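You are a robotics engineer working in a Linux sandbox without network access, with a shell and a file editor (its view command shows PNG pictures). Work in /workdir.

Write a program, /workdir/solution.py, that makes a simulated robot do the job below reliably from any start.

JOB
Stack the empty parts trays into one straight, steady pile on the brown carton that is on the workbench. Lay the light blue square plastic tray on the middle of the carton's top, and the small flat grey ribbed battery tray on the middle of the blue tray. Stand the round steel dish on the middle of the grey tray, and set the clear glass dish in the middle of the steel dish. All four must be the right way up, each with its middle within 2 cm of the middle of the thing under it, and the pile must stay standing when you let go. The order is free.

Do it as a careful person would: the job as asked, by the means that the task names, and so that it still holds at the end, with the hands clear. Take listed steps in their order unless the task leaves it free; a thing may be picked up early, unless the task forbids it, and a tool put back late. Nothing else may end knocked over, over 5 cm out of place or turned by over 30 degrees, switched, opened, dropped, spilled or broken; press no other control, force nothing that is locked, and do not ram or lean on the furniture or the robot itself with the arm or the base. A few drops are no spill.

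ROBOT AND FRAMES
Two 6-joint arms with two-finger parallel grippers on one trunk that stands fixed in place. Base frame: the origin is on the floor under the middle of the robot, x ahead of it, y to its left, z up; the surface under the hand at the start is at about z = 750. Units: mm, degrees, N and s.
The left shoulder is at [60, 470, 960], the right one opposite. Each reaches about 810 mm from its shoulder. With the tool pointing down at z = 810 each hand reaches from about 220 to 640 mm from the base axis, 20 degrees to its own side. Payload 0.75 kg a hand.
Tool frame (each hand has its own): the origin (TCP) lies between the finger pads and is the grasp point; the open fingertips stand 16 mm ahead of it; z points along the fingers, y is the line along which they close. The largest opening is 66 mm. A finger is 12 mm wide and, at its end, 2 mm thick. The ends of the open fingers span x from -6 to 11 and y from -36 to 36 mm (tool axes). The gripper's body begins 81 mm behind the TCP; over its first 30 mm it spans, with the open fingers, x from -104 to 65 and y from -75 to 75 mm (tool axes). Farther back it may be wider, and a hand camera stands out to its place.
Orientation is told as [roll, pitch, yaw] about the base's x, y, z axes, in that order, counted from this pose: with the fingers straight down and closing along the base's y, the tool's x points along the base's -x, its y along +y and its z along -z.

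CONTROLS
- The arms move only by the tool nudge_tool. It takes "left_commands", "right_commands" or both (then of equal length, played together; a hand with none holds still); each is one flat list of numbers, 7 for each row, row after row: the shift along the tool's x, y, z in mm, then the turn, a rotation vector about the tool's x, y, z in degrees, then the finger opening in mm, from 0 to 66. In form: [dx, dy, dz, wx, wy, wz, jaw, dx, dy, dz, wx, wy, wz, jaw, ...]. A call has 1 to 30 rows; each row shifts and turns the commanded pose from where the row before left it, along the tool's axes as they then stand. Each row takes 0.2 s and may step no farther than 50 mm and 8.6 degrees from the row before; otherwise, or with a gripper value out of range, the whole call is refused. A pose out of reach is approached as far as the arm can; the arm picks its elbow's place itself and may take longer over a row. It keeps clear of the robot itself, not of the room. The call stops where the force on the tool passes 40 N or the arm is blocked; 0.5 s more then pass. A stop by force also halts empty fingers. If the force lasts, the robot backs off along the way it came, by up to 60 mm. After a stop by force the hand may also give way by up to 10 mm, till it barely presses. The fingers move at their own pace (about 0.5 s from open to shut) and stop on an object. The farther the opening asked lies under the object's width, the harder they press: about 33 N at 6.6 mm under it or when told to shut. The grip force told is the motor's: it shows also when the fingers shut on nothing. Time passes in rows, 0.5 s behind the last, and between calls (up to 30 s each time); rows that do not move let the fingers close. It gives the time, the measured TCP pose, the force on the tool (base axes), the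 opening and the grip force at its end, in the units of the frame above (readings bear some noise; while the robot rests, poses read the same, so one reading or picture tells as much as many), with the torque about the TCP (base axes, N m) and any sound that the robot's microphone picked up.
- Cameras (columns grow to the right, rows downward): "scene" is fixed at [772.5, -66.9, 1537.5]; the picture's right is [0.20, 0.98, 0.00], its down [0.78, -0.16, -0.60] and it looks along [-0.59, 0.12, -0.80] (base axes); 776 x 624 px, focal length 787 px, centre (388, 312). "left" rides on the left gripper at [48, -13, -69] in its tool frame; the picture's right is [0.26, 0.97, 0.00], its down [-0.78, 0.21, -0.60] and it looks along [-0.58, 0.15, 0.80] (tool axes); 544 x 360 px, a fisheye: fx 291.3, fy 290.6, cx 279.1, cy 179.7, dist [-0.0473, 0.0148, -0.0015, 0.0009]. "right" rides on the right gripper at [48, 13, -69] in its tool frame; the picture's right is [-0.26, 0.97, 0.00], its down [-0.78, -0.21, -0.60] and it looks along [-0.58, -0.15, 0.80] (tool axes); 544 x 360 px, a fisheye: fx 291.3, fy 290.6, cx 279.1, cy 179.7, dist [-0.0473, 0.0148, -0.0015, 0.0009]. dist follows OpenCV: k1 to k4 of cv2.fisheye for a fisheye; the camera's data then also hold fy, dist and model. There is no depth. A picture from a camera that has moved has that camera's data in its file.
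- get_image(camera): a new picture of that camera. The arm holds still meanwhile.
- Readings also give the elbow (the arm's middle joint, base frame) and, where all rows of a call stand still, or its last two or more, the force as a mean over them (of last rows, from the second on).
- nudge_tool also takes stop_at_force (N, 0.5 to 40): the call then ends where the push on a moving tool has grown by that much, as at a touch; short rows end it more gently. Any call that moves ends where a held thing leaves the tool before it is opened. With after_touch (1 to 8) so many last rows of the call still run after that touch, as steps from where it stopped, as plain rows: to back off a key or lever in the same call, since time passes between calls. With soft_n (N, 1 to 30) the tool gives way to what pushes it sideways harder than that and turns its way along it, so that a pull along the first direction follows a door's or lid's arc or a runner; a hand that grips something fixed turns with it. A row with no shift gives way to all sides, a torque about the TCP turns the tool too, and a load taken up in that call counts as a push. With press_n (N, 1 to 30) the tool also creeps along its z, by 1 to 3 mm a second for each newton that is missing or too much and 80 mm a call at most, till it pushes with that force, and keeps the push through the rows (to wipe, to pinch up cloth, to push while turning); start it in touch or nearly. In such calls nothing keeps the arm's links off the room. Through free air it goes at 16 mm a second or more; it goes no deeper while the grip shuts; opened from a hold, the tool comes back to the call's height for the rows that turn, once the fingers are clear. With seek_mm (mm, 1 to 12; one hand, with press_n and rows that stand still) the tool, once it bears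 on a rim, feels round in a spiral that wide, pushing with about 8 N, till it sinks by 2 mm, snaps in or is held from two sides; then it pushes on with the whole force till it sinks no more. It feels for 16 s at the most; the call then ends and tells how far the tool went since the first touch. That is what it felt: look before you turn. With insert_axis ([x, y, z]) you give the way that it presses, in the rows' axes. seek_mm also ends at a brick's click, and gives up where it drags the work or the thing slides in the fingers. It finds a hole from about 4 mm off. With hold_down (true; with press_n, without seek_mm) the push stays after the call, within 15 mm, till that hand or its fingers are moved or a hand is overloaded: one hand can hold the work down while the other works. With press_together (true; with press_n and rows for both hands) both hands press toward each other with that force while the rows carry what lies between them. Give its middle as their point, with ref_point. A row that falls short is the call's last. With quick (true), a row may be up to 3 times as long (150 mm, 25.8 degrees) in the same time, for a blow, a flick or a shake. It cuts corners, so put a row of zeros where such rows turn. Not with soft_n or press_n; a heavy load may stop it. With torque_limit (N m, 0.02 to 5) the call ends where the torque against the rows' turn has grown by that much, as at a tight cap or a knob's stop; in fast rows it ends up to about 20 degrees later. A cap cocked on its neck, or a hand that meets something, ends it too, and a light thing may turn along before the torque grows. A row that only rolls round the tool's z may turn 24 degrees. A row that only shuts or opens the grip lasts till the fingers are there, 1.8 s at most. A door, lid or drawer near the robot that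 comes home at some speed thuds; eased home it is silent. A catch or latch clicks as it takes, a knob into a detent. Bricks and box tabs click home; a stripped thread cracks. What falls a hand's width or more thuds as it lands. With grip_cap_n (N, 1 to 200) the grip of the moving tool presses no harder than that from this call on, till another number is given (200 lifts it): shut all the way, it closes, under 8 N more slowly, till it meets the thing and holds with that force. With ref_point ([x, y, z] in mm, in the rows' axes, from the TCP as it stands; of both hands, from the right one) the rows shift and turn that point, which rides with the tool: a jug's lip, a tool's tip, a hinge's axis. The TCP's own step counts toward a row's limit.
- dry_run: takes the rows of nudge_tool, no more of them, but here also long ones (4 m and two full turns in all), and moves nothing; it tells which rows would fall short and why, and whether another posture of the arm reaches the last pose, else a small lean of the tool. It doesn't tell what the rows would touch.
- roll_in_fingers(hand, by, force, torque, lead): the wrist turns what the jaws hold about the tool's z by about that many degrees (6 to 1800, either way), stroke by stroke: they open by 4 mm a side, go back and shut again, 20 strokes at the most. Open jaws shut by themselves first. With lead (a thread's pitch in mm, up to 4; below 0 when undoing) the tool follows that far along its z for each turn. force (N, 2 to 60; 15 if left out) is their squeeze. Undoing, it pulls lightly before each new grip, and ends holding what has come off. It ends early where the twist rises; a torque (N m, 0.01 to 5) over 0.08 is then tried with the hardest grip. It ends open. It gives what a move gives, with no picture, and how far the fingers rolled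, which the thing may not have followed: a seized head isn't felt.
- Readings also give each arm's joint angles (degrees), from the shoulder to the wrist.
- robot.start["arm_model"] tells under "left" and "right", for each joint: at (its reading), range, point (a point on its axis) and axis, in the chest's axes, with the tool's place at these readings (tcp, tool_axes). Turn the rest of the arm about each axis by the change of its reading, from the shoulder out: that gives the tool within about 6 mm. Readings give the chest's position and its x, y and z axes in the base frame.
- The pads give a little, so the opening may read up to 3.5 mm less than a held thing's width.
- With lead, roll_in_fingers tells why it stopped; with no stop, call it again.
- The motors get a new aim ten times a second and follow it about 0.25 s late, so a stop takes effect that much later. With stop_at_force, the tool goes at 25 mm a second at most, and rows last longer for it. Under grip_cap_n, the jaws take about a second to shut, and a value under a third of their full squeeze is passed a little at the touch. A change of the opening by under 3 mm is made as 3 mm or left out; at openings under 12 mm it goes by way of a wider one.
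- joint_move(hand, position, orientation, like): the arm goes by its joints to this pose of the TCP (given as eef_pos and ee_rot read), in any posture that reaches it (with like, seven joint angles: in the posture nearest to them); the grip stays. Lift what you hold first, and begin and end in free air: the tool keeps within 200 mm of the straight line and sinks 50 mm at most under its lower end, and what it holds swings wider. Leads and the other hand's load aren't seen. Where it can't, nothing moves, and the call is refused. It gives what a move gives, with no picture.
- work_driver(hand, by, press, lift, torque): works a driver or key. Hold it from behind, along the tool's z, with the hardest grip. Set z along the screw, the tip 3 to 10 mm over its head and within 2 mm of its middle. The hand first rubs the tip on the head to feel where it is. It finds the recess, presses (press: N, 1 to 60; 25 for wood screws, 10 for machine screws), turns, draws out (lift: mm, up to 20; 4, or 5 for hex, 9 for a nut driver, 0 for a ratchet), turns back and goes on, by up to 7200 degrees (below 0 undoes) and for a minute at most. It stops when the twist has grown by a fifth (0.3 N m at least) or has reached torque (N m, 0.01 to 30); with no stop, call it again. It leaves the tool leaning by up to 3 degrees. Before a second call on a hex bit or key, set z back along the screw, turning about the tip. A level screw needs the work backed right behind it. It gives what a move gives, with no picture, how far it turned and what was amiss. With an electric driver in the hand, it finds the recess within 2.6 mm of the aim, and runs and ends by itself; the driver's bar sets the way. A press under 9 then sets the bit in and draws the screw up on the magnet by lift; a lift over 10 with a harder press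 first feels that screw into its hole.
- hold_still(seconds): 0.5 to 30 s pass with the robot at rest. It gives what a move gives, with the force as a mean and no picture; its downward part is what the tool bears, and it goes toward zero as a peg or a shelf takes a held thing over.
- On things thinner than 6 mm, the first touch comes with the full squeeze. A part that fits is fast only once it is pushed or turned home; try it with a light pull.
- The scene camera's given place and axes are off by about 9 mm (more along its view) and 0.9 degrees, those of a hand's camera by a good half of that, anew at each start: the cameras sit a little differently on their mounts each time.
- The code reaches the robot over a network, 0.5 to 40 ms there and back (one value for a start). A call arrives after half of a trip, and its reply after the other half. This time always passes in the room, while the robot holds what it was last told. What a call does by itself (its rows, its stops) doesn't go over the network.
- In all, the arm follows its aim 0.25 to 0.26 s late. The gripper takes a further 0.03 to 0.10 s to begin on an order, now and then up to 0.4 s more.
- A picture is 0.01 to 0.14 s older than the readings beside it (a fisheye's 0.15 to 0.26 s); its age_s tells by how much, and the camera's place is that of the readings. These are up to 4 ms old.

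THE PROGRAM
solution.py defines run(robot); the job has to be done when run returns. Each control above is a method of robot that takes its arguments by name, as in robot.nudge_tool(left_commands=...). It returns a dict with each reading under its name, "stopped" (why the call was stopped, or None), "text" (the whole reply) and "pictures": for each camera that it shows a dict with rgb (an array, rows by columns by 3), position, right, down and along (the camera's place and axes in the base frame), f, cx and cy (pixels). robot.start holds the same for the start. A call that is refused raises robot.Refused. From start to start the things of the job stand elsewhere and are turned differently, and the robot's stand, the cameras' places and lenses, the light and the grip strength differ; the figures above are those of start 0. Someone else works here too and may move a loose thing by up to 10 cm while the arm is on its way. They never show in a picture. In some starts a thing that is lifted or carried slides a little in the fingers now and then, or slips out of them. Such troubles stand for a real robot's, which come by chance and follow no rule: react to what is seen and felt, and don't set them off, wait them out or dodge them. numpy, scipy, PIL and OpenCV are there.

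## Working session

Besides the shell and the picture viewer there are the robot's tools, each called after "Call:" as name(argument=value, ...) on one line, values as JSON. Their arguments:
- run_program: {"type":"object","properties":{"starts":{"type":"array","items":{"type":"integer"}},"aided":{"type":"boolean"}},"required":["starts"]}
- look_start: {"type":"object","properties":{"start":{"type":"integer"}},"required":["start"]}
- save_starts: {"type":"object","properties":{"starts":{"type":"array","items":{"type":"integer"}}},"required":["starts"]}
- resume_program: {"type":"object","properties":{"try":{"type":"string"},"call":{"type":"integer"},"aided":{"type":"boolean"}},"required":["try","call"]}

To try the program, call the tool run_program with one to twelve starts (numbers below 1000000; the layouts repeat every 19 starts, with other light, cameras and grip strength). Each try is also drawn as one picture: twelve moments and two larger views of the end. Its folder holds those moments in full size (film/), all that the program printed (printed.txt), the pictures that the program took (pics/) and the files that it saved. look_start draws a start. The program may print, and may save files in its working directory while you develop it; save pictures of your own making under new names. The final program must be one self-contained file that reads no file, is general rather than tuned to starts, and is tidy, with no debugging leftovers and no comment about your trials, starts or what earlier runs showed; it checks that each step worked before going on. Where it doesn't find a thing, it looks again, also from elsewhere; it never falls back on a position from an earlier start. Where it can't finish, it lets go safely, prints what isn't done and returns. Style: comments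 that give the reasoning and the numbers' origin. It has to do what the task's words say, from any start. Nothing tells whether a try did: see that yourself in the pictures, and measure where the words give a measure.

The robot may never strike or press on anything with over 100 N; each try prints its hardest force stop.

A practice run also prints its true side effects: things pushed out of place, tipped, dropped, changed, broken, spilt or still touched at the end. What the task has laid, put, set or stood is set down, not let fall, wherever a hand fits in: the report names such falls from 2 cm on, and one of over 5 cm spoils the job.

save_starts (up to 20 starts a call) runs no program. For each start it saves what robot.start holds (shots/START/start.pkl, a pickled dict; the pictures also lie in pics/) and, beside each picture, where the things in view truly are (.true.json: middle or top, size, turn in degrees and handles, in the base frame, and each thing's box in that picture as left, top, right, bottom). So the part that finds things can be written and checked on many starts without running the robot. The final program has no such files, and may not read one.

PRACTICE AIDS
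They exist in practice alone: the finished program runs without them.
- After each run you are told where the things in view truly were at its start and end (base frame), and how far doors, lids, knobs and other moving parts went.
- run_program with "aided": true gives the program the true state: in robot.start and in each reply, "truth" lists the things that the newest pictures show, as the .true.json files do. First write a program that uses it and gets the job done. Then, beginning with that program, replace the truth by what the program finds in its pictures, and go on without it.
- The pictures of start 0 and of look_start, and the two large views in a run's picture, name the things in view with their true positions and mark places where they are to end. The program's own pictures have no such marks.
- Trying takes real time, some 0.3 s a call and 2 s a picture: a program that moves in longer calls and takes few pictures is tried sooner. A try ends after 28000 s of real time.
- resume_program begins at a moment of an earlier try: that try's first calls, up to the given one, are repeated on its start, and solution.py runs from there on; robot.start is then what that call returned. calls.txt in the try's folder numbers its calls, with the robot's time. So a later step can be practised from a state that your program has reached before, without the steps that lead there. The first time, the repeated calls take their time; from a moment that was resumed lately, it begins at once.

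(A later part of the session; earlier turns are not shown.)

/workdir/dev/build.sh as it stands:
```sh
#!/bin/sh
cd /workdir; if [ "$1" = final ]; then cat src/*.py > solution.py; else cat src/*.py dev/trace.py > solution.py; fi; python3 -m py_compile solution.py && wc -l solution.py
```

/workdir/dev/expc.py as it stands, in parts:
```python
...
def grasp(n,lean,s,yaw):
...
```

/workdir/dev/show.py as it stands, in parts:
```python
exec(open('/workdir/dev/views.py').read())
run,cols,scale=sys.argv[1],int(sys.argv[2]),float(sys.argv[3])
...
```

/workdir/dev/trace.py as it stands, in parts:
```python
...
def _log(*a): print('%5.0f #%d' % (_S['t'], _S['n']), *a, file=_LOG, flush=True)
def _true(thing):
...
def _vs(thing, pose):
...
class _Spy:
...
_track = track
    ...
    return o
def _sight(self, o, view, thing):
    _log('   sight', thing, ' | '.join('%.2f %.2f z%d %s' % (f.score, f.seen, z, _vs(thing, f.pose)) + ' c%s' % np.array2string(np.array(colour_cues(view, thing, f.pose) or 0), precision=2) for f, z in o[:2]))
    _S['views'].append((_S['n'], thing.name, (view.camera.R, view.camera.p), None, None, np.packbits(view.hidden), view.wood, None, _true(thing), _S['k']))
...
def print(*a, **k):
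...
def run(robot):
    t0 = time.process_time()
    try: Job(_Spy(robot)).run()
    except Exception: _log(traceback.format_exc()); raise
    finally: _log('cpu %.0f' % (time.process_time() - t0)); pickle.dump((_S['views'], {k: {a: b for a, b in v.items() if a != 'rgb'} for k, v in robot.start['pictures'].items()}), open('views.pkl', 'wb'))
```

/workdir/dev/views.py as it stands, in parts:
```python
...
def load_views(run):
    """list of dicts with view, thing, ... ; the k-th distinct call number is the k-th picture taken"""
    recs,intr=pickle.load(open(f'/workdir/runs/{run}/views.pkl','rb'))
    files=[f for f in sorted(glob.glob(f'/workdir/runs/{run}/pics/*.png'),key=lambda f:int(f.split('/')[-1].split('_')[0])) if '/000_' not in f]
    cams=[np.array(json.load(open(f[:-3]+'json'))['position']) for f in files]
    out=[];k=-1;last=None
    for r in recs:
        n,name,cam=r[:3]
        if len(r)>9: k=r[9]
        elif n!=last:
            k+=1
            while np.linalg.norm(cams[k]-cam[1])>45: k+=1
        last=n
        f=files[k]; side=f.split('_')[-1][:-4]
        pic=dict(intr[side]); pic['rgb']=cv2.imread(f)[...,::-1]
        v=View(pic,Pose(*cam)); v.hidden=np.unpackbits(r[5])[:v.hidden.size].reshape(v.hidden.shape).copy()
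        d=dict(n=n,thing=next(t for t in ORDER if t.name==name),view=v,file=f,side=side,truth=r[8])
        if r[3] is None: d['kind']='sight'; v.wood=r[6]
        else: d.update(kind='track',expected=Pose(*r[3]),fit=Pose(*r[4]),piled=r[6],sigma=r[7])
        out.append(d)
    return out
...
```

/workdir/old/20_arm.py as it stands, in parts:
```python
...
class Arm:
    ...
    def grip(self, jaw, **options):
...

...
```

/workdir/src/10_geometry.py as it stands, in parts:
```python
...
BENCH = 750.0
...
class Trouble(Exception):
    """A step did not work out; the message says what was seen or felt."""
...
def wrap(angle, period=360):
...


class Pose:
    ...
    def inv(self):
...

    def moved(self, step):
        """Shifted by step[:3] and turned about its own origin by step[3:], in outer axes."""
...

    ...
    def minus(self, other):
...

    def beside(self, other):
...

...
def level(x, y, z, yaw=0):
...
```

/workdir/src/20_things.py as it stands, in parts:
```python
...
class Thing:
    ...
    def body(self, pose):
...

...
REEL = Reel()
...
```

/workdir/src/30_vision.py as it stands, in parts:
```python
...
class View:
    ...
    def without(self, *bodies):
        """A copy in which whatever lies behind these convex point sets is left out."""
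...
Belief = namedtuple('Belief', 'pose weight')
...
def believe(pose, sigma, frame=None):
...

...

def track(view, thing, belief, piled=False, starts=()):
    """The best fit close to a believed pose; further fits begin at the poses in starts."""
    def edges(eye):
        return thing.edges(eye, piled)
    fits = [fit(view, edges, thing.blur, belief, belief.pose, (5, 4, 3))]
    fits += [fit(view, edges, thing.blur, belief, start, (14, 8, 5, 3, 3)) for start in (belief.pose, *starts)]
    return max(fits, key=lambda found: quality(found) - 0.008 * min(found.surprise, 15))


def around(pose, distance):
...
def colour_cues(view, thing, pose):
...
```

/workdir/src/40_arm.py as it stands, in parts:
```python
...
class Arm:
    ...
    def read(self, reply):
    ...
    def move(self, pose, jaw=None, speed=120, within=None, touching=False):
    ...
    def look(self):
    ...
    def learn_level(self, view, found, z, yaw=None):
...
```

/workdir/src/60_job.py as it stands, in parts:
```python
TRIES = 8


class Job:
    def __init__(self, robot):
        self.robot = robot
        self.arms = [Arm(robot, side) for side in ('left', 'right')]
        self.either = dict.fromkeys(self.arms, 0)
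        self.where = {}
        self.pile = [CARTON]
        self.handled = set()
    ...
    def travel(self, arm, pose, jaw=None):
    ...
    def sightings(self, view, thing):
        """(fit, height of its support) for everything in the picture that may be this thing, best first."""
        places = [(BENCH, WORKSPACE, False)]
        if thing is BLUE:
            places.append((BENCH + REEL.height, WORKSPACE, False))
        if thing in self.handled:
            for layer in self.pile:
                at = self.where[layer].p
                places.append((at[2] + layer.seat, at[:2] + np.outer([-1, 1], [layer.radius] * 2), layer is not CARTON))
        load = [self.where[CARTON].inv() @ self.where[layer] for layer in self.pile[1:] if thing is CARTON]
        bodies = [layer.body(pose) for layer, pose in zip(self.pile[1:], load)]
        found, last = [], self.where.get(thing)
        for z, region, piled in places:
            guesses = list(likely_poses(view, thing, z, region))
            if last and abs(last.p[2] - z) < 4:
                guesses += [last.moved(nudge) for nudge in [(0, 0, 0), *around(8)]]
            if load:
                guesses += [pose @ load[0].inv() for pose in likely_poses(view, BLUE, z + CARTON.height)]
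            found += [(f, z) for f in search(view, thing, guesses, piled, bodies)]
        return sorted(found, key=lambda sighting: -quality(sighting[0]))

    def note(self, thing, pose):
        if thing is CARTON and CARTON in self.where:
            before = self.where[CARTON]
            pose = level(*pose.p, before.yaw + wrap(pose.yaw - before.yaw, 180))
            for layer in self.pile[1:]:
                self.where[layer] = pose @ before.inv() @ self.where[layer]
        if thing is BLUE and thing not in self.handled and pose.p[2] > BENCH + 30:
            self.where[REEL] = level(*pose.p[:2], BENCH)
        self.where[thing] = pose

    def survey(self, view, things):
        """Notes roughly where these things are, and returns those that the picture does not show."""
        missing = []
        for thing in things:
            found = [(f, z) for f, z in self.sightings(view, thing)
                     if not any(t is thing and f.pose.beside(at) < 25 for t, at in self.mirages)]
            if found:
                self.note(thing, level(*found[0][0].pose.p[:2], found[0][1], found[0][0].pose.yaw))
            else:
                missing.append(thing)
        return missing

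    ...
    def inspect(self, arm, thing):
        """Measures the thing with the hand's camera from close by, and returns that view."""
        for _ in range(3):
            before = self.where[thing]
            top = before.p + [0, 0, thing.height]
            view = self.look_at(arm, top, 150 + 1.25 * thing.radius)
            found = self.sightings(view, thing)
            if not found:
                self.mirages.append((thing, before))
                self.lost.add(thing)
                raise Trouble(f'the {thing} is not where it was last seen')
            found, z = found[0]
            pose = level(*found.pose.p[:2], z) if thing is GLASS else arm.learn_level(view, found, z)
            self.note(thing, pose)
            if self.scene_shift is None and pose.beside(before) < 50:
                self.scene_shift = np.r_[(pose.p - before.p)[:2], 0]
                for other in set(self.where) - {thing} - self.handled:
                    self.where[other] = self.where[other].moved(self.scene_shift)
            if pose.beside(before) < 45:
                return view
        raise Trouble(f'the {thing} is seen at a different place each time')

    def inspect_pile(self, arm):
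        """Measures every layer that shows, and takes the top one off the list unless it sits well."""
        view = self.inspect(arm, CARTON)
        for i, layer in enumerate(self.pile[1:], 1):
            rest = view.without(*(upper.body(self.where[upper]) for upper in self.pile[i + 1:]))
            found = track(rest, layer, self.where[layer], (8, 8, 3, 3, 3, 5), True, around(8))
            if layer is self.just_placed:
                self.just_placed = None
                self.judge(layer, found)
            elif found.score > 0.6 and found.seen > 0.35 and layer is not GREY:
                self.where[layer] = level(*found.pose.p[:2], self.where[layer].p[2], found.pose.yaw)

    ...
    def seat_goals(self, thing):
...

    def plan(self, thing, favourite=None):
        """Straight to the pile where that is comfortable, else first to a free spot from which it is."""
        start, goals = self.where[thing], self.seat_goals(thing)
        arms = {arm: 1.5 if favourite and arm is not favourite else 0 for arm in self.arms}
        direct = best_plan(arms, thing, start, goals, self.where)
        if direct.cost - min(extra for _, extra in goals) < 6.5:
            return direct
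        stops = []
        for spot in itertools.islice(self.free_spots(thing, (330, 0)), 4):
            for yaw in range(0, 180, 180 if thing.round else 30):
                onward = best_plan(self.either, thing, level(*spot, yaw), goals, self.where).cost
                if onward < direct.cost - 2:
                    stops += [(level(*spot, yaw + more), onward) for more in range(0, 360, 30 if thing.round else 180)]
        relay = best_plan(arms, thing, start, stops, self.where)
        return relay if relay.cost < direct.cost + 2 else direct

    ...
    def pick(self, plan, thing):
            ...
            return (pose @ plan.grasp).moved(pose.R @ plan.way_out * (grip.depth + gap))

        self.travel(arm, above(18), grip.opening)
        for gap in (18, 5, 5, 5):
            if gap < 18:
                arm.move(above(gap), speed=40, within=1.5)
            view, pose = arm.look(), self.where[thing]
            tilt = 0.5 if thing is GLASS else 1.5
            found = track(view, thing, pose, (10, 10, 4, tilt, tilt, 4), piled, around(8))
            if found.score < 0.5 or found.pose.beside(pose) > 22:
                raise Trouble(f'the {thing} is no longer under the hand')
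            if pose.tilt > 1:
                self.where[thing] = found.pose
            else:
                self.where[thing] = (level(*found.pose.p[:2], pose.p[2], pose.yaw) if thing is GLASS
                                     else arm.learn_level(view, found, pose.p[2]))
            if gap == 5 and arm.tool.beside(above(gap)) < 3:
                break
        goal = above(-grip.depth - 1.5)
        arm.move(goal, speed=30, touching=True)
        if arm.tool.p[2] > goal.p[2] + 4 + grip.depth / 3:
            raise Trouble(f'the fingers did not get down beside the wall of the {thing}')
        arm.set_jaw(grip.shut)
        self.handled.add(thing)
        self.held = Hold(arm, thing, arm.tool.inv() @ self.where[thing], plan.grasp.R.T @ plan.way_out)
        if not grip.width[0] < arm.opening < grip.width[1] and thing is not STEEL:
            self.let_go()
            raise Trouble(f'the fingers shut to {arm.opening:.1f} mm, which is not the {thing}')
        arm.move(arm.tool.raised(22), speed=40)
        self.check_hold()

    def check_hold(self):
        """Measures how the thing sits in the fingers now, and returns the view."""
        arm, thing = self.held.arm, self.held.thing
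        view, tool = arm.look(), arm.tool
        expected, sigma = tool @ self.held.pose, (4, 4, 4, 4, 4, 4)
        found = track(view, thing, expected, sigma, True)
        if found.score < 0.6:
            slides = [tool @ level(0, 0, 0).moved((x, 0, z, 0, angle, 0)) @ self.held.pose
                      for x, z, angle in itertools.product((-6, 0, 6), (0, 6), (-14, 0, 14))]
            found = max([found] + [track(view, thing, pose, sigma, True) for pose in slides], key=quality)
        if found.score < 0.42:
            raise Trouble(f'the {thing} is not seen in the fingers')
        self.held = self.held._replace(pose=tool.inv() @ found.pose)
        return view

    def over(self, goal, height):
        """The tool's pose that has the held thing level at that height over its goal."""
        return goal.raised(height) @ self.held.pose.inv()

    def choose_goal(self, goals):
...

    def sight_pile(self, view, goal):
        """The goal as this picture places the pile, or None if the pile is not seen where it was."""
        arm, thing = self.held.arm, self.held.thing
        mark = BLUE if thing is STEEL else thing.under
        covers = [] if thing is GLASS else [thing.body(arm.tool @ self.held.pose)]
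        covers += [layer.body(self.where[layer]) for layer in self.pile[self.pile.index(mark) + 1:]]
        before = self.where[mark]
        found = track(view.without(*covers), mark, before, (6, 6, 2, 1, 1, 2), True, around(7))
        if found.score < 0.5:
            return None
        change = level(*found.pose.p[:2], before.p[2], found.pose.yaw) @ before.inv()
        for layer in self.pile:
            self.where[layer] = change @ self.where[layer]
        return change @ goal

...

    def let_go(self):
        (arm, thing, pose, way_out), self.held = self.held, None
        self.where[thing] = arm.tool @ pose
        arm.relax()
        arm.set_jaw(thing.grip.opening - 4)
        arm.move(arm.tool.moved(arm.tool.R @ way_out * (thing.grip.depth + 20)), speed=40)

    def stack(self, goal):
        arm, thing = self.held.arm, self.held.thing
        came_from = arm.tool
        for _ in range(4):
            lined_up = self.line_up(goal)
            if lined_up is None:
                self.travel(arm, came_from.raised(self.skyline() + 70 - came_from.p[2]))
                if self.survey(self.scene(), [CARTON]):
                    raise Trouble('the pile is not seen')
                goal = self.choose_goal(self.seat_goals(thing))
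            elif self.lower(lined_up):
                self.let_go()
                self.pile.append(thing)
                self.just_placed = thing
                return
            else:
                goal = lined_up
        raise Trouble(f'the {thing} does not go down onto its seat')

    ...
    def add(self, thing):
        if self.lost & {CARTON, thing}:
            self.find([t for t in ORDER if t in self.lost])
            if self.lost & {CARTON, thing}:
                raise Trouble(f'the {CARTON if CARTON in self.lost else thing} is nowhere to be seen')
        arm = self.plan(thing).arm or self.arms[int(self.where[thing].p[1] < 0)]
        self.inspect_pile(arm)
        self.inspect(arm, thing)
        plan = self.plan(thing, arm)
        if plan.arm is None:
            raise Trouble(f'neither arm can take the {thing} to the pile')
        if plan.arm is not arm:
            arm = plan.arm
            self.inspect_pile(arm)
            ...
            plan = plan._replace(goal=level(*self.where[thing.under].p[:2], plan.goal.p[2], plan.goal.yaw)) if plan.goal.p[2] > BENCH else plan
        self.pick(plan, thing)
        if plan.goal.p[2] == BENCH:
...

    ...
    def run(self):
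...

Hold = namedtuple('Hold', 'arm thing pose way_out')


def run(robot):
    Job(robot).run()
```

```bash
cd /workdir && cat > dev/ed.py <<'E'
def sub(f,a,b,n=1):
    s=open(f).read(); assert a in s,(f,a); open(f,'w').write(s.replace(a,b,n))
def between(f,a,b,new):
    s=open(f).read(); i=s.index(a); j=s.index(b,i); open(f,'w').write(s[:i]+new+s[j:])
T='src/20_things.py';V='src/30_vision.py';A='src/40_arm.py';P='src/50_plan.py';J='src/60_job.py';TR='dev/trace.py'
E
python3 - <<'E'
exec(open('dev/ed.py').read())
sub(J,"guesses += [last.moved(nudge) for nudge in [(0, 0, 0), *around(8)]]","guesses += [last, *around(last, 8)]")
between(J,"    def note(self","    def survey",'''    def note(self, thing, pose):
        before = self.where.get(thing, pose)
        pose = level(*pose.p, before.yaw + (0 if thing.round else wrap(pose.yaw - before.yaw, 180)))
        if thing is CARTON:
            for layer in self.pile[1:]:
                self.where[layer] = pose @ before.inv() @ self.where[layer]
        if thing is BLUE and thing not in self.handled and pose.p[2] > BENCH + 30:
            self.where[REEL] = level(*pose.p[:2], BENCH)
        self.where[thing] = pose

''')
sub(J,'''            pose = level(*found.pose.p[:2], z) if thing is GLASS else arm.learn_level(view, found, z)
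''','''            turned = wrap(before.yaw - found.pose.yaw, 180)
            untouched = not thing.round and abs(turned) < 10 and found.pose.beside(before) < 45
            pose = (level(*found.pose.p[:2], z) if thing is GLASS
                    else arm.learn_level(view, found, z, found.pose.yaw + turned if untouched else None))
''')
sub(J,'''            found = track(rest, layer, self.where[layer], (8, 8, 3, 3, 3, 5), True, around(8))
''','''            pose, tilt = self.where[layer], 4 if layer is GLASS else 1
            found = track(rest, layer, believe(pose, (4, 4, 2, tilt, tilt, 3)), True, around(pose, 6))
''')
sub(J,"    def plan(self, thing, favourite=None):","    def plan(self, thing, arms):")
sub(J,"        arms = {arm: 1.5 if favourite and arm is not favourite else 0 for arm in self.arms}\n","")
sub(J,"found = track(view, thing, pose, (10, 10, 4, tilt, tilt, 4), piled, around(8))","found = track(view, thing, believe(pose, (7, 7, 3, tilt, tilt, 3)), piled, around(pose, 8))")
between(J,"        self.held = Hold(","        if not grip.width",'''        taken = plan.grasp.inv()
        taken.p[2] = (arm.tool.inv() @ self.where[thing]).p[2]
        self.held = Hold(arm, thing, taken, plan.grasp.R.T @ plan.way_out)
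''')
between(J,"    def check_hold","    def over",'''    def check_hold(self):
        """Measures how the thing sits in the fingers now, and returns the view."""
        held = self.held
        view, tool = held.arm.look(), held.arm.tool
        pinch = tool @ PINCH
        found = track(view, held.thing, believe(tool @ held.taken, (2.5, 0.7, 1.5, 2, 1.5, 1), pinch), True)
        if found.score < held.score - 0.08:
            slides = [pinch @ level(0, 0, 0).moved((x, 0, z, 0, angle, 0)) @ PINCH.inv() @ held.taken
                      for x, z, angle in itertools.product((-6, 0, 6), (0, 5), (-12, 0, 12))]
            slid = track(view, held.thing, believe(tool @ held.taken, (7, 1, 5, 5, 10, 3), pinch), True, slides)
            if slid.score > found.score + 0.1:
                found, held.taken = slid, tool.inv() @ slid.pose
        if found.score < 0.42:
            raise Trouble(f'the {held.thing} is not seen in the fingers')
        held.pose, held.score = tool.inv() @ found.pose, max(found.score, 0.7)
        return view

''')
between(J,"    def sight_pile","    def let_go",'''    def sight_pile(self, view, doubt):
        """How the pile must be shifted to match this picture, or None if it is not seen about where it was."""
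        arm, thing = self.held.arm, self.held.thing
        mark = BLUE if thing is STEEL else thing.under
        covers = [] if thing is GLASS else [thing.body(arm.tool @ self.held.pose)]
        covers += [layer.body(self.where[layer]) for layer in self.pile[self.pile.index(mark) + 1:]]
        before = self.where[mark]
        found = track(view.without(*covers), mark, believe(before, (doubt, doubt, 2, 1, 1, 2)), True, around(before, 7))
        spread = np.sqrt(np.linalg.eigvalsh(np.linalg.inv(found.weight)[:2, :2]).max())
        if found.score < 0.5 or spread > 3 or found.pose.beside(before) > 4 * doubt:
            return None
        return level(*found.pose.p[:2], before.p[2], found.pose.yaw) @ before.inv()

    def line_up(self, goal, doubt):
        """Brings the held thing to just over its seat; returns the corrected goal, or None if the pile has gone."""
        arm, thing = self.held.arm, self.held.thing
        rim = thing.under.height - thing.under.seat
        self.travel(arm, self.over(goal, rim + 35))
        for gap in (35, 16, 6, 6, 6, 6):
            if gap < 35:
                arm.move(self.over(change @ goal, rim + gap), speed=40, within=1.5 if gap == 6 else None)
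            change = self.sight_pile(self.check_hold(), doubt)
            if change is None:
                return None
            error = (arm.tool @ self.held.pose).minus(change @ goal)
            if gap == 6 and np.hypot(*error[:2]) < (2 if rim else 3) and np.abs(error[3:]).max() < 3:
                break
        for layer in self.pile:
            self.where[layer] = change @ self.where[layer]
        return change @ goal

    def lower(self, goal):
        """Lowers the held thing till it stands; returns how far above the goal it has come to rest."""
        arm = self.held.arm
        for depth in (3, 6, 9):
            aim = self.over(goal, -depth)
            arm.move(aim, speed=30, touching=True)
            if arm.tool.p[2] > aim.p[2] + 2.5:
                break
        self.check_hold()
        return (arm.tool @ self.held.pose).p[2] - goal.p[2]

''')
sub(J,'''        (arm, thing, pose, way_out), self.held = self.held, None
        self.where[thing] = arm.tool @ pose
''','''        arm, thing, way_out = self.held.arm, self.held.thing, self.held.way_out
        pose = arm.tool @ self.held.pose
        self.where[thing], self.held = level(*pose.p, pose.yaw), None
''')
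sub(J,'''        came_from = arm.tool
        for _ in range(4):
            lined_up = self.line_up(goal)''','''        came_from, doubt = arm.tool, 4
        for _ in range(3):
            lined_up = self.line_up(goal, doubt)''')
sub(J,'''                goal = self.choose_goal(self.seat_goals(thing))
            elif self.lower(lined_up):
                self.let_go()
''','''                goal, doubt = self.choose_goal(self.seat_goals(thing)), 7
            elif self.lower(lined_up) < (4 if thing is GREY else 6.5):
                self.let_go()
                self.where[thing].p[2] = lined_up.p[2]
''')
between(J,"        arm = self.plan(thing).arm or","        self.pick(plan, thing)",'''        arm = self.plan(thing, self.either).arm or self.arms[int(self.where[thing].p[1] < 0)]
        for loyalty in (1.5, np.inf):
            self.inspect_pile(arm)
            self.inspect(arm, thing)
            plan = self.plan(thing, {other: 0 if other is arm else loyalty for other in self.arms})
            if plan.arm is None:
                raise Trouble(f'neither arm can take the {thing} to the pile')
            if plan.arm is arm:
                break
            arm = plan.arm
''')
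sub(J,"Hold = namedtuple('Hold', 'arm thing pose way_out')\n\n\n","")
sub(J,"TRIES = 8\n",'''TRIES = 8
PINCH = level(3.5, 0, 12)


class Hold:
    def __init__(self, arm, thing, taken, way_out):
        self.arm, self.thing, self.way_out = arm, thing, way_out
        self.taken = self.pose = taken
        self.score = 0.7
''')
between(TR,"def track(","def _sight",'''def track(view, thing, belief, piled=False, starts=()):
    o = _track(view, thing, belief, piled, starts); expected = belief.pose
    job = _S['job']; role = 'hold' if job.held and job.held.thing is thing else 'track'
    _log('  ', role + ('*' if len(starts) > 9 else ''), thing, '%.2f %.2f s%.0f' % (o.score, o.seen, o.surprise), o.pose.minus(expected), _vs(thing, o.pose), 'sp%.1f' % np.sqrt(np.linalg.eigvalsh(np.linalg.inv(o.weight)[:2, :2]).max()))
    _S['views'].append((_S['n'], thing.name, (view.camera.R, view.camera.p), (expected.R, expected.p), (o.pose.R, o.pose.p), np.packbits(view.hidden), (piled, view.wood, role), belief.weight, _true(thing), _S['k']))
    return o
''')
sub(TR,"    try: Job(_Spy(robot)).run()","    try: _S['job'] = Job(_Spy(robot)); _S['job'].run()")
sub(TR,"+ ' c%s' % np.array2string(np.array(colour_cues(view, thing, f.pose) or 0), precision=2) for f, z in o[:2]))","for f, z in o[:1] + [x for x in o if x[0].pose.beside(o[0][0].pose) > 8][:1]))")
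sub('dev/views.py',"piled=r[6],sigma=r[7])","piled=r[6][0],role=r[6][2],belief=Belief(Pose(*r[3]),r[7])); v.wood=r[6][1]")
E
sh dev/build.sh
cat > dev/sum.py <<'E'
"""compact summary of runs: python3 dev/sum.py 012 [-v]"""
import sys,glob,re,numpy as np
def vec(s): return np.array([float(x) for x in s.split()])
for d in sorted(glob.glob(f'/workdir/runs/{sys.argv[1]}*'),key=lambda d:int(d.split('start')[-1])):
    L=open(d+'/log.txt').read().split('\n'); print('==',d.split('/')[-1],[l for l in L if l.strip()][-1].strip())
    hold=None;rel=None;n=0;plan='';sc={}
    for l in L:
        t=l.split(None,2)
        if len(t)<3 or not t[1].startswith('#'):
            if l.strip(): print('   ',l[:200])
            continue
        c,b=t[1],t[2]
        m=re.match(r'(hold\*?|track|sight) (carton|\w+ \w+) ([\d.]+) ([\d.]+).*?(?:err|at) \[(.*?)\](?: yaw (\S+) tilt (\S+))?',b)
        if b.startswith('PLAN'): plan=' '.join(b.split()[1:2]+b.split()[3:7])+(' RELAY' if ' 750. ]' in b or '750.]' in b else '')
        elif b=='pick': n=0;sc={};pick=None
        elif m:
            e=vec(m[5]); sc.setdefault(m[1][:4]+m[2][:2],[]).append(float(m[3]))
            if m[1]=='hold*': print('   ',c,'slide search',b[:110])
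            if m[1].startswith('hold'): hold=(e,m[7],c)
            elif m[1]=='track' and hold and hold[2]==c: rel=(hold[0]-e)[:2];n+=1; tilt=hold[1]
        elif b=='lower' and rel is not None: print('  ',c,plan,'| looks',n,'rel',rel.round(1),'tilt',tilt,'|',' '.join('%s %.2f'%(k,min(v)) for k,v in sc.items())); rel=None
        elif b.startswith(('PRINT','STOPPED','force','put_on')): print('   ',c,b[:150])
        elif b.startswith('PILE'): pile=b
    P=re.findall(r'(\w+) +\[(.*?)\] t(\d+)',pile); p=[vec(x[1]) for x in P]
    print('   END',' '.join('%s %.0f z%.1f t%s'%(P[i][0],np.linalg.norm((p[i]-p[i-1])[:2]),p[i][2],P[i][2]) for i in range(1,len(P))))
E
```

```text
1122 solution.py
```

Call:
run_program(starts=[0,1,3], aided=true)

```text
start 0: the program ran to its end; ended at 228 s after 152 calls; force stops 0; side effects: none; picture: runs/012_start0/film.png
truly, at the start (base frame, mm): board holder middle [400.0, 270.0, 797.0], turned 180.0 degrees; sensor board carton middle [420.0, 50.0, 775.0], turned 180.0 degrees; battery tray middle [298.0, -72.0, 754.0], turned 180.0 degrees; steel parts dish middle [381.0, -229.0, 763.0], turned 95.0 degrees; glass dish middle [296.0, 124.0, 766.0], turned 165.0 degrees; wire reel middle [400.0, 270.0, 770.0], turned 180.0 degrees; solder wire dispenser middle [486.0, -128.0, 758.0], turned 2.0 degrees; sensor board middle [570.0, -130.0, 756.0], turned -96.0 degrees; cross screwdriver middle [590.0, 185.0, 765.0], turned -175.0 degrees; controller board middle [570.0, 0.0, 758.0], turned -83.0 degrees; fume extractor switch middle [703.0, -163.0, 883.0], turned to -12.0 degrees (shut -12.0, open 12.0); soldering iron middle [677.0, -240.0, 794.0], turned -90.0 degrees; soldering iron cord middle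 [571.0, -338.0, 757.0]; antistatic brush middle [672.0, 110.0, 756.0], turned -172.0 degrees; extractor rotor middle [728.0, -120.0, 815.0], turned to 0.0 degrees (shut 0.0, open 360.0); fume extractor middle [735.0, -120.0, 824.0], turned -90.0 degrees
truly, at the end (base frame, mm): board holder middle [420.0, 48.0, 807.0], turned 180.0 degrees; sensor board carton middle [420.0, 50.0, 775.0], turned 180.0 degrees; battery tray middle [421.0, 49.0, 813.0], turned -90.0 degrees; steel parts dish middle [424.0, 47.0, 830.0], turned 170.0 degrees; glass dish middle [424.0, 47.0, 848.0], turned 69.0 degrees; wire reel middle [400.0, 270.0, 770.0], turned 180.0 degrees; cartridge fuse middle [495.0, -500.0, 753.0], turned -11.0 degrees; cartridge fuse middle [495.0, -550.0, 753.0], turned -11.0 degrees; soldering iron cord middle [571.0, -338.0, 757.0]; rechargeable battery middle [600.0, -440.0, 757.0], turned 180.0 degrees; usb stick middle [538.0, -591.0, 754.0], turned -110.0 degrees; solder wire dispenser middle [486.0, -128.0, 758.0], turned 2.0 degrees; leather desk pad middle [374.0, -738.0, 751.0], turned -179.0 degrees; cross screwdriver middle [590.0, 185.0, 765.0], turned -175.0 degrees; rechargeable battery middle [600.0, -600.0, 757.0], turned 180.0 degrees; rechargeable battery middle [580.0, -630.0, 757.0], turned 180.0 degrees
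truly, parts that move: fume extractor switch turns from -12 (shut) to 12 (open) degrees: -12 at the start, -12 to -12 on the way, -12 at the end; extractor rotor turns from 0 (shut) to 360 (open) degrees: 0 at the start, 0 to 0 on the way, 0 at the end; soldering station switch turns from -12 (shut) to 12 (open) degrees: -12 at the start, -12 to -12 on the way, -12 at the end; temperature knob turns from 0 (shut) to 240 (open) degrees: 0 at the start, 0 to 0 on the way, 0 at the end
Trouble: the grey tray is no longer under the hand.

start 1: the program ran to its end; ended at 192 s after 131 calls; force stops 0; side effects: none; picture: runs/012_start1/film.png
truly, at the start (base frame, mm): board holder middle [400.0, 320.0, 797.0], turned 180.0 degrees; sensor board carton middle [435.0, 67.0, 775.0], turned 92.0 degrees; battery tray middle [287.0, -80.0, 754.0], turned 180.0 degrees; steel parts dish middle [431.0, -207.0, 763.0], turned 91.0 degrees; glass dish middle [260.0, 85.0, 766.0], turned 139.0 degrees; wire reel middle [400.0, 320.0, 770.0], turned 180.0 degrees; solder wire dispenser middle [486.0, -78.0, 758.0], turned 2.0 degrees; cross screwdriver middle [590.0, 235.0, 765.0], turned -175.0 degrees; controller board middle [570.0, 50.0, 758.0], turned -83.0 degrees; sensor board middle [570.0, -80.0, 756.0], turned -96.0 degrees; antistatic brush middle [672.0, 160.0, 756.0], turned -172.0 degrees; soldering iron cord middle [571.0, -288.0, 757.0]; fume extractor switch middle [703.0, -113.0, 883.0], turned to -12.0 degrees (shut -12.0, open 12.0); soldering iron middle [677.0, -190.0, 794.0], turned -90.0 degrees; magnifying glass middle [570.0, 550.0, 759.0], turned -160.0 degrees
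truly, at the end (base frame, mm): board holder middle [438.0, 66.0, 807.0], turned -178.0 degrees; sensor board carton middle [435.0, 67.0, 775.0], turned 92.0 degrees; battery tray middle [438.0, 61.0, 813.0], turned 91.0 degrees; steel parts dish middle [436.0, 60.0, 830.0], turned 164.0 degrees; glass dish middle [436.0, 60.0, 848.0], turned -148.0 degrees; wire reel middle [400.0, 320.0, 770.0], turned 180.0 degrees; cartridge fuse middle [495.0, -450.0, 753.0], turned -11.0 degrees; cartridge fuse middle [495.0, -500.0, 753.0], turned -11.0 degrees; usb stick middle [539.0, -541.0, 754.0], turned -110.0 degrees; soldering iron cord middle [571.0, -288.0, 757.0]; rechargeable battery middle [600.0, -390.0, 757.0], turned 180.0 degrees; leather desk pad middle [374.0, -688.0, 751.0], turned -179.0 degrees; rechargeable battery middle [580.0, -580.0, 757.0], turned 180.0 degrees; rechargeable battery middle [600.0, -550.0, 757.0], turned 180.0 degrees; cross screwdriver middle [590.0, 235.0, 765.0], turned -175.0 degrees; solder wire dispenser middle [486.0, -78.0, 758.0], turned 2.0 degrees
truly, parts that move: fume extractor switch turns from -12 (shut) to 12 (open) degrees: -12 at the start, -12 to -12 on the way, -12 at the end; temperature knob turns from 0 (shut) to 240 (open) degrees: 0 at the start, 0 to 0 on the way, 0 at the end; soldering station switch turns from -12 (shut) to 12 (open) degrees: -12 at the start, -12 to -12 on the way, -12 at the end; extractor rotor turns from 0 (shut) to 360 (open) degrees: 0 at the start, 0 to 0 on the way, 0 at the end

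start 3: the program ran to its end; ended at 336 s after 242 calls; force stops 0; side effects: none; picture: runs/012_start3/film.png
truly, at the start (base frame, mm): board holder middle [550.0, 270.0, 797.0], turned -180.0 degrees; sensor board carton middle [523.0, 53.0, 775.0], turned 139.0 degrees; battery tray middle [527.0, -216.0, 754.0], turned -180.0 degrees; steel parts dish middle [407.0, -294.0, 763.0], turned -4.0 degrees; glass dish middle [403.0, 245.0, 766.0], turned -119.0 degrees; wire reel middle [550.0, 270.0, 770.0], turned 180.0 degrees; cross screwdriver middle [740.0, 185.0, 765.0], turned -175.0 degrees; solder wire dispenser middle [636.0, -127.0, 758.0], turned 2.0 degrees; magnifying glass middle [720.0, 500.0, 759.0], turned -160.0 degrees; controller board middle [720.0, 0.0, 758.0], turned -83.0 degrees; antistatic brush middle [822.0, 110.0, 756.0], turned -172.0 degrees
truly, at the end (base frame, mm): board holder middle [524.0, 54.0, 807.0], turned 140.0 degrees; sensor board carton middle [524.0, 55.0, 775.0], turned 140.0 degrees; battery tray middle [525.0, 52.0, 813.0], turned -131.0 degrees; steel parts dish middle [525.0, 54.0, 830.0], turned 132.0 degrees; glass dish middle [525.0, 54.0, 848.0], turned 161.0 degrees; wire reel middle [550.0, 270.0, 770.0], turned -180.0 degrees; cartridge fuse middle [645.0, -500.0, 753.0], turned -11.0 degrees; cartridge fuse middle [645.0, -550.0, 753.0], turned -11.0 degrees; magnifying glass middle [720.0, 500.0, 759.0], turned -160.0 degrees
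truly, parts that move: fume extractor switch turns from -12 (shut) to 12 (open) degrees: -12 at the start, -12 to -12 on the way, -12 at the end; extractor rotor turns from 0 (shut) to 360 (open) degrees: 0 at the start, 0 to 0 on the way, 0 at the end
Trouble: the right arm was stopped: stopped in row 18 (right hand): the held thing left the tool; the commanded pose is now the measured one.
Trouble: the steel dish does not go down onto its seat.
Trouble: the steel dish does not go down onto its seat.
```

```bash
cd /workdir && python3 dev/sum.py 012
```

```text
== 012_start0 228 #152 cpu 45
    #21 slide search hold* blue tray 0.77 0.42 s0 [-0.2  1.1 -0.1  0.3  0.1  0.1] err [-3.2 -2.1  0.5] yaw -1 tilt 0.9/0 sp0.6
   #23 blue left 5.4 lean 5 | looks 3 rel [-0.2  0.7] tilt 0.5/0 | tracbl 0.81 holdbl 0.77 tracca 0.56
    #44 PRINT Trouble: the grey tray is no longer under the hand.
    #63 slide search hold* grey tray 0.69 0.69 s1 [ 0.1 -3.2 -1.4 -4.1 -0.7 -0.3] err [-4.3 -3.5 -2.8] yaw -1 tilt 3.9/1 sp0.4
    #65 slide search hold* grey tray 0.64 0.69 s1 [ 0.1 -3.3 -1.5 -4.1 -0.6 -0.2] err [-4.  -3.5 -3.2] yaw -1 tilt 3.1/0 sp0.4
    #69 slide search hold* grey tray 0.64 0.66 s0 [ 0.4 -1.9  3.  -3.1 -0.8  1.1] err [-3.7 -1.6  1.2] yaw -0 tilt 2.3/0 sp0.4
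   #69 grey left 4.4 lean 5 | looks 3 rel [0.8 0. ] tilt 2.3/0 | tracgr 0.76 holdgr 0.57 tracbl 0.77
    #71 slide search hold* grey tray 0.63 0.67 s1 [ 0.4 -1.6  4.  -4.6 -0.   0.6] err [-3.7 -2.2  2.3] yaw -1 tilt 4.2/1 sp0.4
   #111 steel right 1.0 lean 5 | looks 4 rel [ 1.8 -0.1] tilt 0.3/2 | tracst 0.85 holdst 0.80 tracbl 0.80
   #143 glass left 0.8 lean 5 | looks 3 rel [0.6 0.2] tilt 0.1/1 | tracgl 0.72 holdgl 0.74 tracst 0.55
   END blue 2 z800.0 t0 grey 1 z809.0 t0 steel 4 z817.5 t0 glass 0 z832.0 t1
== 012_start1 192 #131 cpu 38
    #21 slide search hold* blue tray 0.78 0.43 s0 [ 0.1 -0.6  2.3 -2.1 -1.4  0.1] err [-0.2 -0.3  3.5] yaw 0 tilt 1.6/1 sp0.8
   #24 blue left 5.4 lean 5 | looks 3 rel [-1.1  0.4] tilt 2.1/2 | tracbl 0.84 holdbl 0.73 tracca 0.60
   #55 grey right 4.9 lean 29 | looks 4 rel [0.3 3.4] tilt 0.6/1 | tracgr 0.73 holdgr 0.64 tracbl 0.79
    #86 slide search hold* steel dish 0.84 0.49 s0 [-0.7  0.4  0.1  1.5  1.8  0.7] err [-2.   3.3  0. ] yaw 0 tilt 1.1/1 sp1.7
   #88 steel right 1.4 lean 14 | looks 4 rel [2.8 0.8] tilt 0.3/1 | tracst 0.81 holdst 0.74 tracbl 0.88 sighca 0.86
   #122 glass left 1.5 lean 14 | looks 3 rel [1.1 0.8] tilt 0.4/1 | tracgl 0.78 holdgl 0.78 tracst 0.62
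   END blue 3 z800.0 t0 grey 5 z809.0 t0 steel 2 z817.5 t0 glass 0 z832.0 t0
== 012_start3 336 #242 cpu 68
    #23 slide search hold* blue tray 0.89 0.41 s1 [-0.8 -1.  -5.1 -1.8  4.2 -0.3] err [ 0.6 -1.5  1.1] yaw -0 tilt 4.8/5 sp0.7
   #26 blue left 8.6 lean 22 | looks 3 rel [-0.5 -0.1] tilt 0.7/1 | tracbl 0.78 holdbl 0.61 tracca 0.69
   #65 grey right 5.3 lean 35 | looks 4 rel [1.3 0.8] tilt 3.0/4 | tracgr 0.74 holdgr 0.67 tracbl 0.77
    #67 slide search hold* grey tray 0.69 0.65 s1 [ 3.6  4.5  0.6 -0.7  1.4 -0.1] err [-2.   1.9  2.1] yaw 1 tilt 2.6/2 sp1.1
    #89 STOPPED stopped in row 18 (right hand): the held thing left the tool; the commanded pose is now the measured one t: 125.6
    left_eef_pos: [308.0, 401.0, 966.7]
    left_ee_rot: [-1.6, -0.9, 2.7]
    left_ft_force: [2.0, -0.1, -0.9]
    left_moment: [0.01, -0.02, -0.04]
    left_width: 65.9
    left_finger_force: 0.1
    left_joint angles: [14.5, -17.0, 0.0, 126.1, 1.4, 69.7, 16.7]
    left_elbow: [29.9, 478.2, 1264.1]
    right_eef_pos: [467.1, -0.1, 884.9]
    right_ee_rot: [-17.7, -31.6, 79.0]
    right_ft_force: [-5.5, -5.6, -1.1]
    right_moment: [0.25, -0.33, 0.01]
    right_width: 0.0
    right_finger_force: 26.1
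    right_joint angles: [49.4, 37.1, 0.0, 75.7, -2.1, 31.5, -23.1]
    right_elbow: [208.9, -296.1, 1163.0]
    right joints allow a turn about the too
    #89 PRINT Trouble: the right arm was stopped: stopped in row 18 (right hand): the held thing left the tool; the commanded pose is now the measured one.
    #120 slide search hold* steel dish 0.90 0.52 s0 [ 0.6 -1.4 -2.  -4.9 -0.4 -1.8] err [ 2.9 -0.7 -1.4] yaw 0 tilt 3.9/4 sp1.6
    #122 PRINT Trouble: the steel dish does not go down onto its seat.
    #123 put_on_bench
   #126 steel left 2.5 lean 22 | looks 3 rel [ 3.7 -1.4] tilt 3.9/4 | tracst 0.82 holdst 0.73 tracbl 0.93 sighca 0.87
    #160 slide search hold* steel dish 0.84 0.51 s2 [ 1.8  0.3 -6.7 -0.9  0.3 -0.1] err [ 4.  -2.9 -0.7] yaw 0 tilt 0.8/1 sp1.7
    #169 PRINT Trouble: the steel dish does not go down onto its seat.
    #170 put_on_bench
   #172 steel left 0.7 lean 5 | looks 6 rel [-1.2 -0.2] tilt 1.0/1 | tracst 0.74 holdst 0.68 tracbl 0.84 sighca 0.86
    #191 slide search hold* steel dish 0.48 0.50 s6 [ -0.1  -6.6  -7.  -12.9   7.1  -4.7] err [ 4.4 -5.8 -6. ] yaw 0 tilt 14.0/1 sp1
    #195 slide search hold* steel dish 0.72 0.51 s6 [  4.7   6.9   3.5   9.9 -11.5   4. ] err [ 5.6 -0.8 -1.9] yaw 0 tilt 14.9/15 sp
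   #199 steel left 0.7 lean 5 | looks 3 rel [ 3.2 -0.6] tilt 0.2/1 | tracst 0.76 holdst 0.24 tracbl 0.91
    #225 slide search hold* glass dish 0.72 0.43 s0 [ 0.2 -1.8 -2.1 -4.4 -0.2 -0.5] err [ 4.2 -2.   0.3] yaw 0 tilt 3.8/2 sp2.2
   #232 glass left 2.2 lean 22 | looks 4 rel [0.2 1.6] tilt 0.3/2 | tracgl 0.74 holdgl 0.59 tracst 0.64
    #235 slide search hold* glass dish 0.74 0.42 s1 [ 1.3  0.7  3.   0.9 -4.   0.9] err [ 3.3 -1.4  0.3] yaw 0 tilt 4.6/4 sp2.4
   END blue 1 z800.0 t0 grey 2 z809.0 t0 steel 2 z817.5 t0 glass 0 z832.0 t3
```

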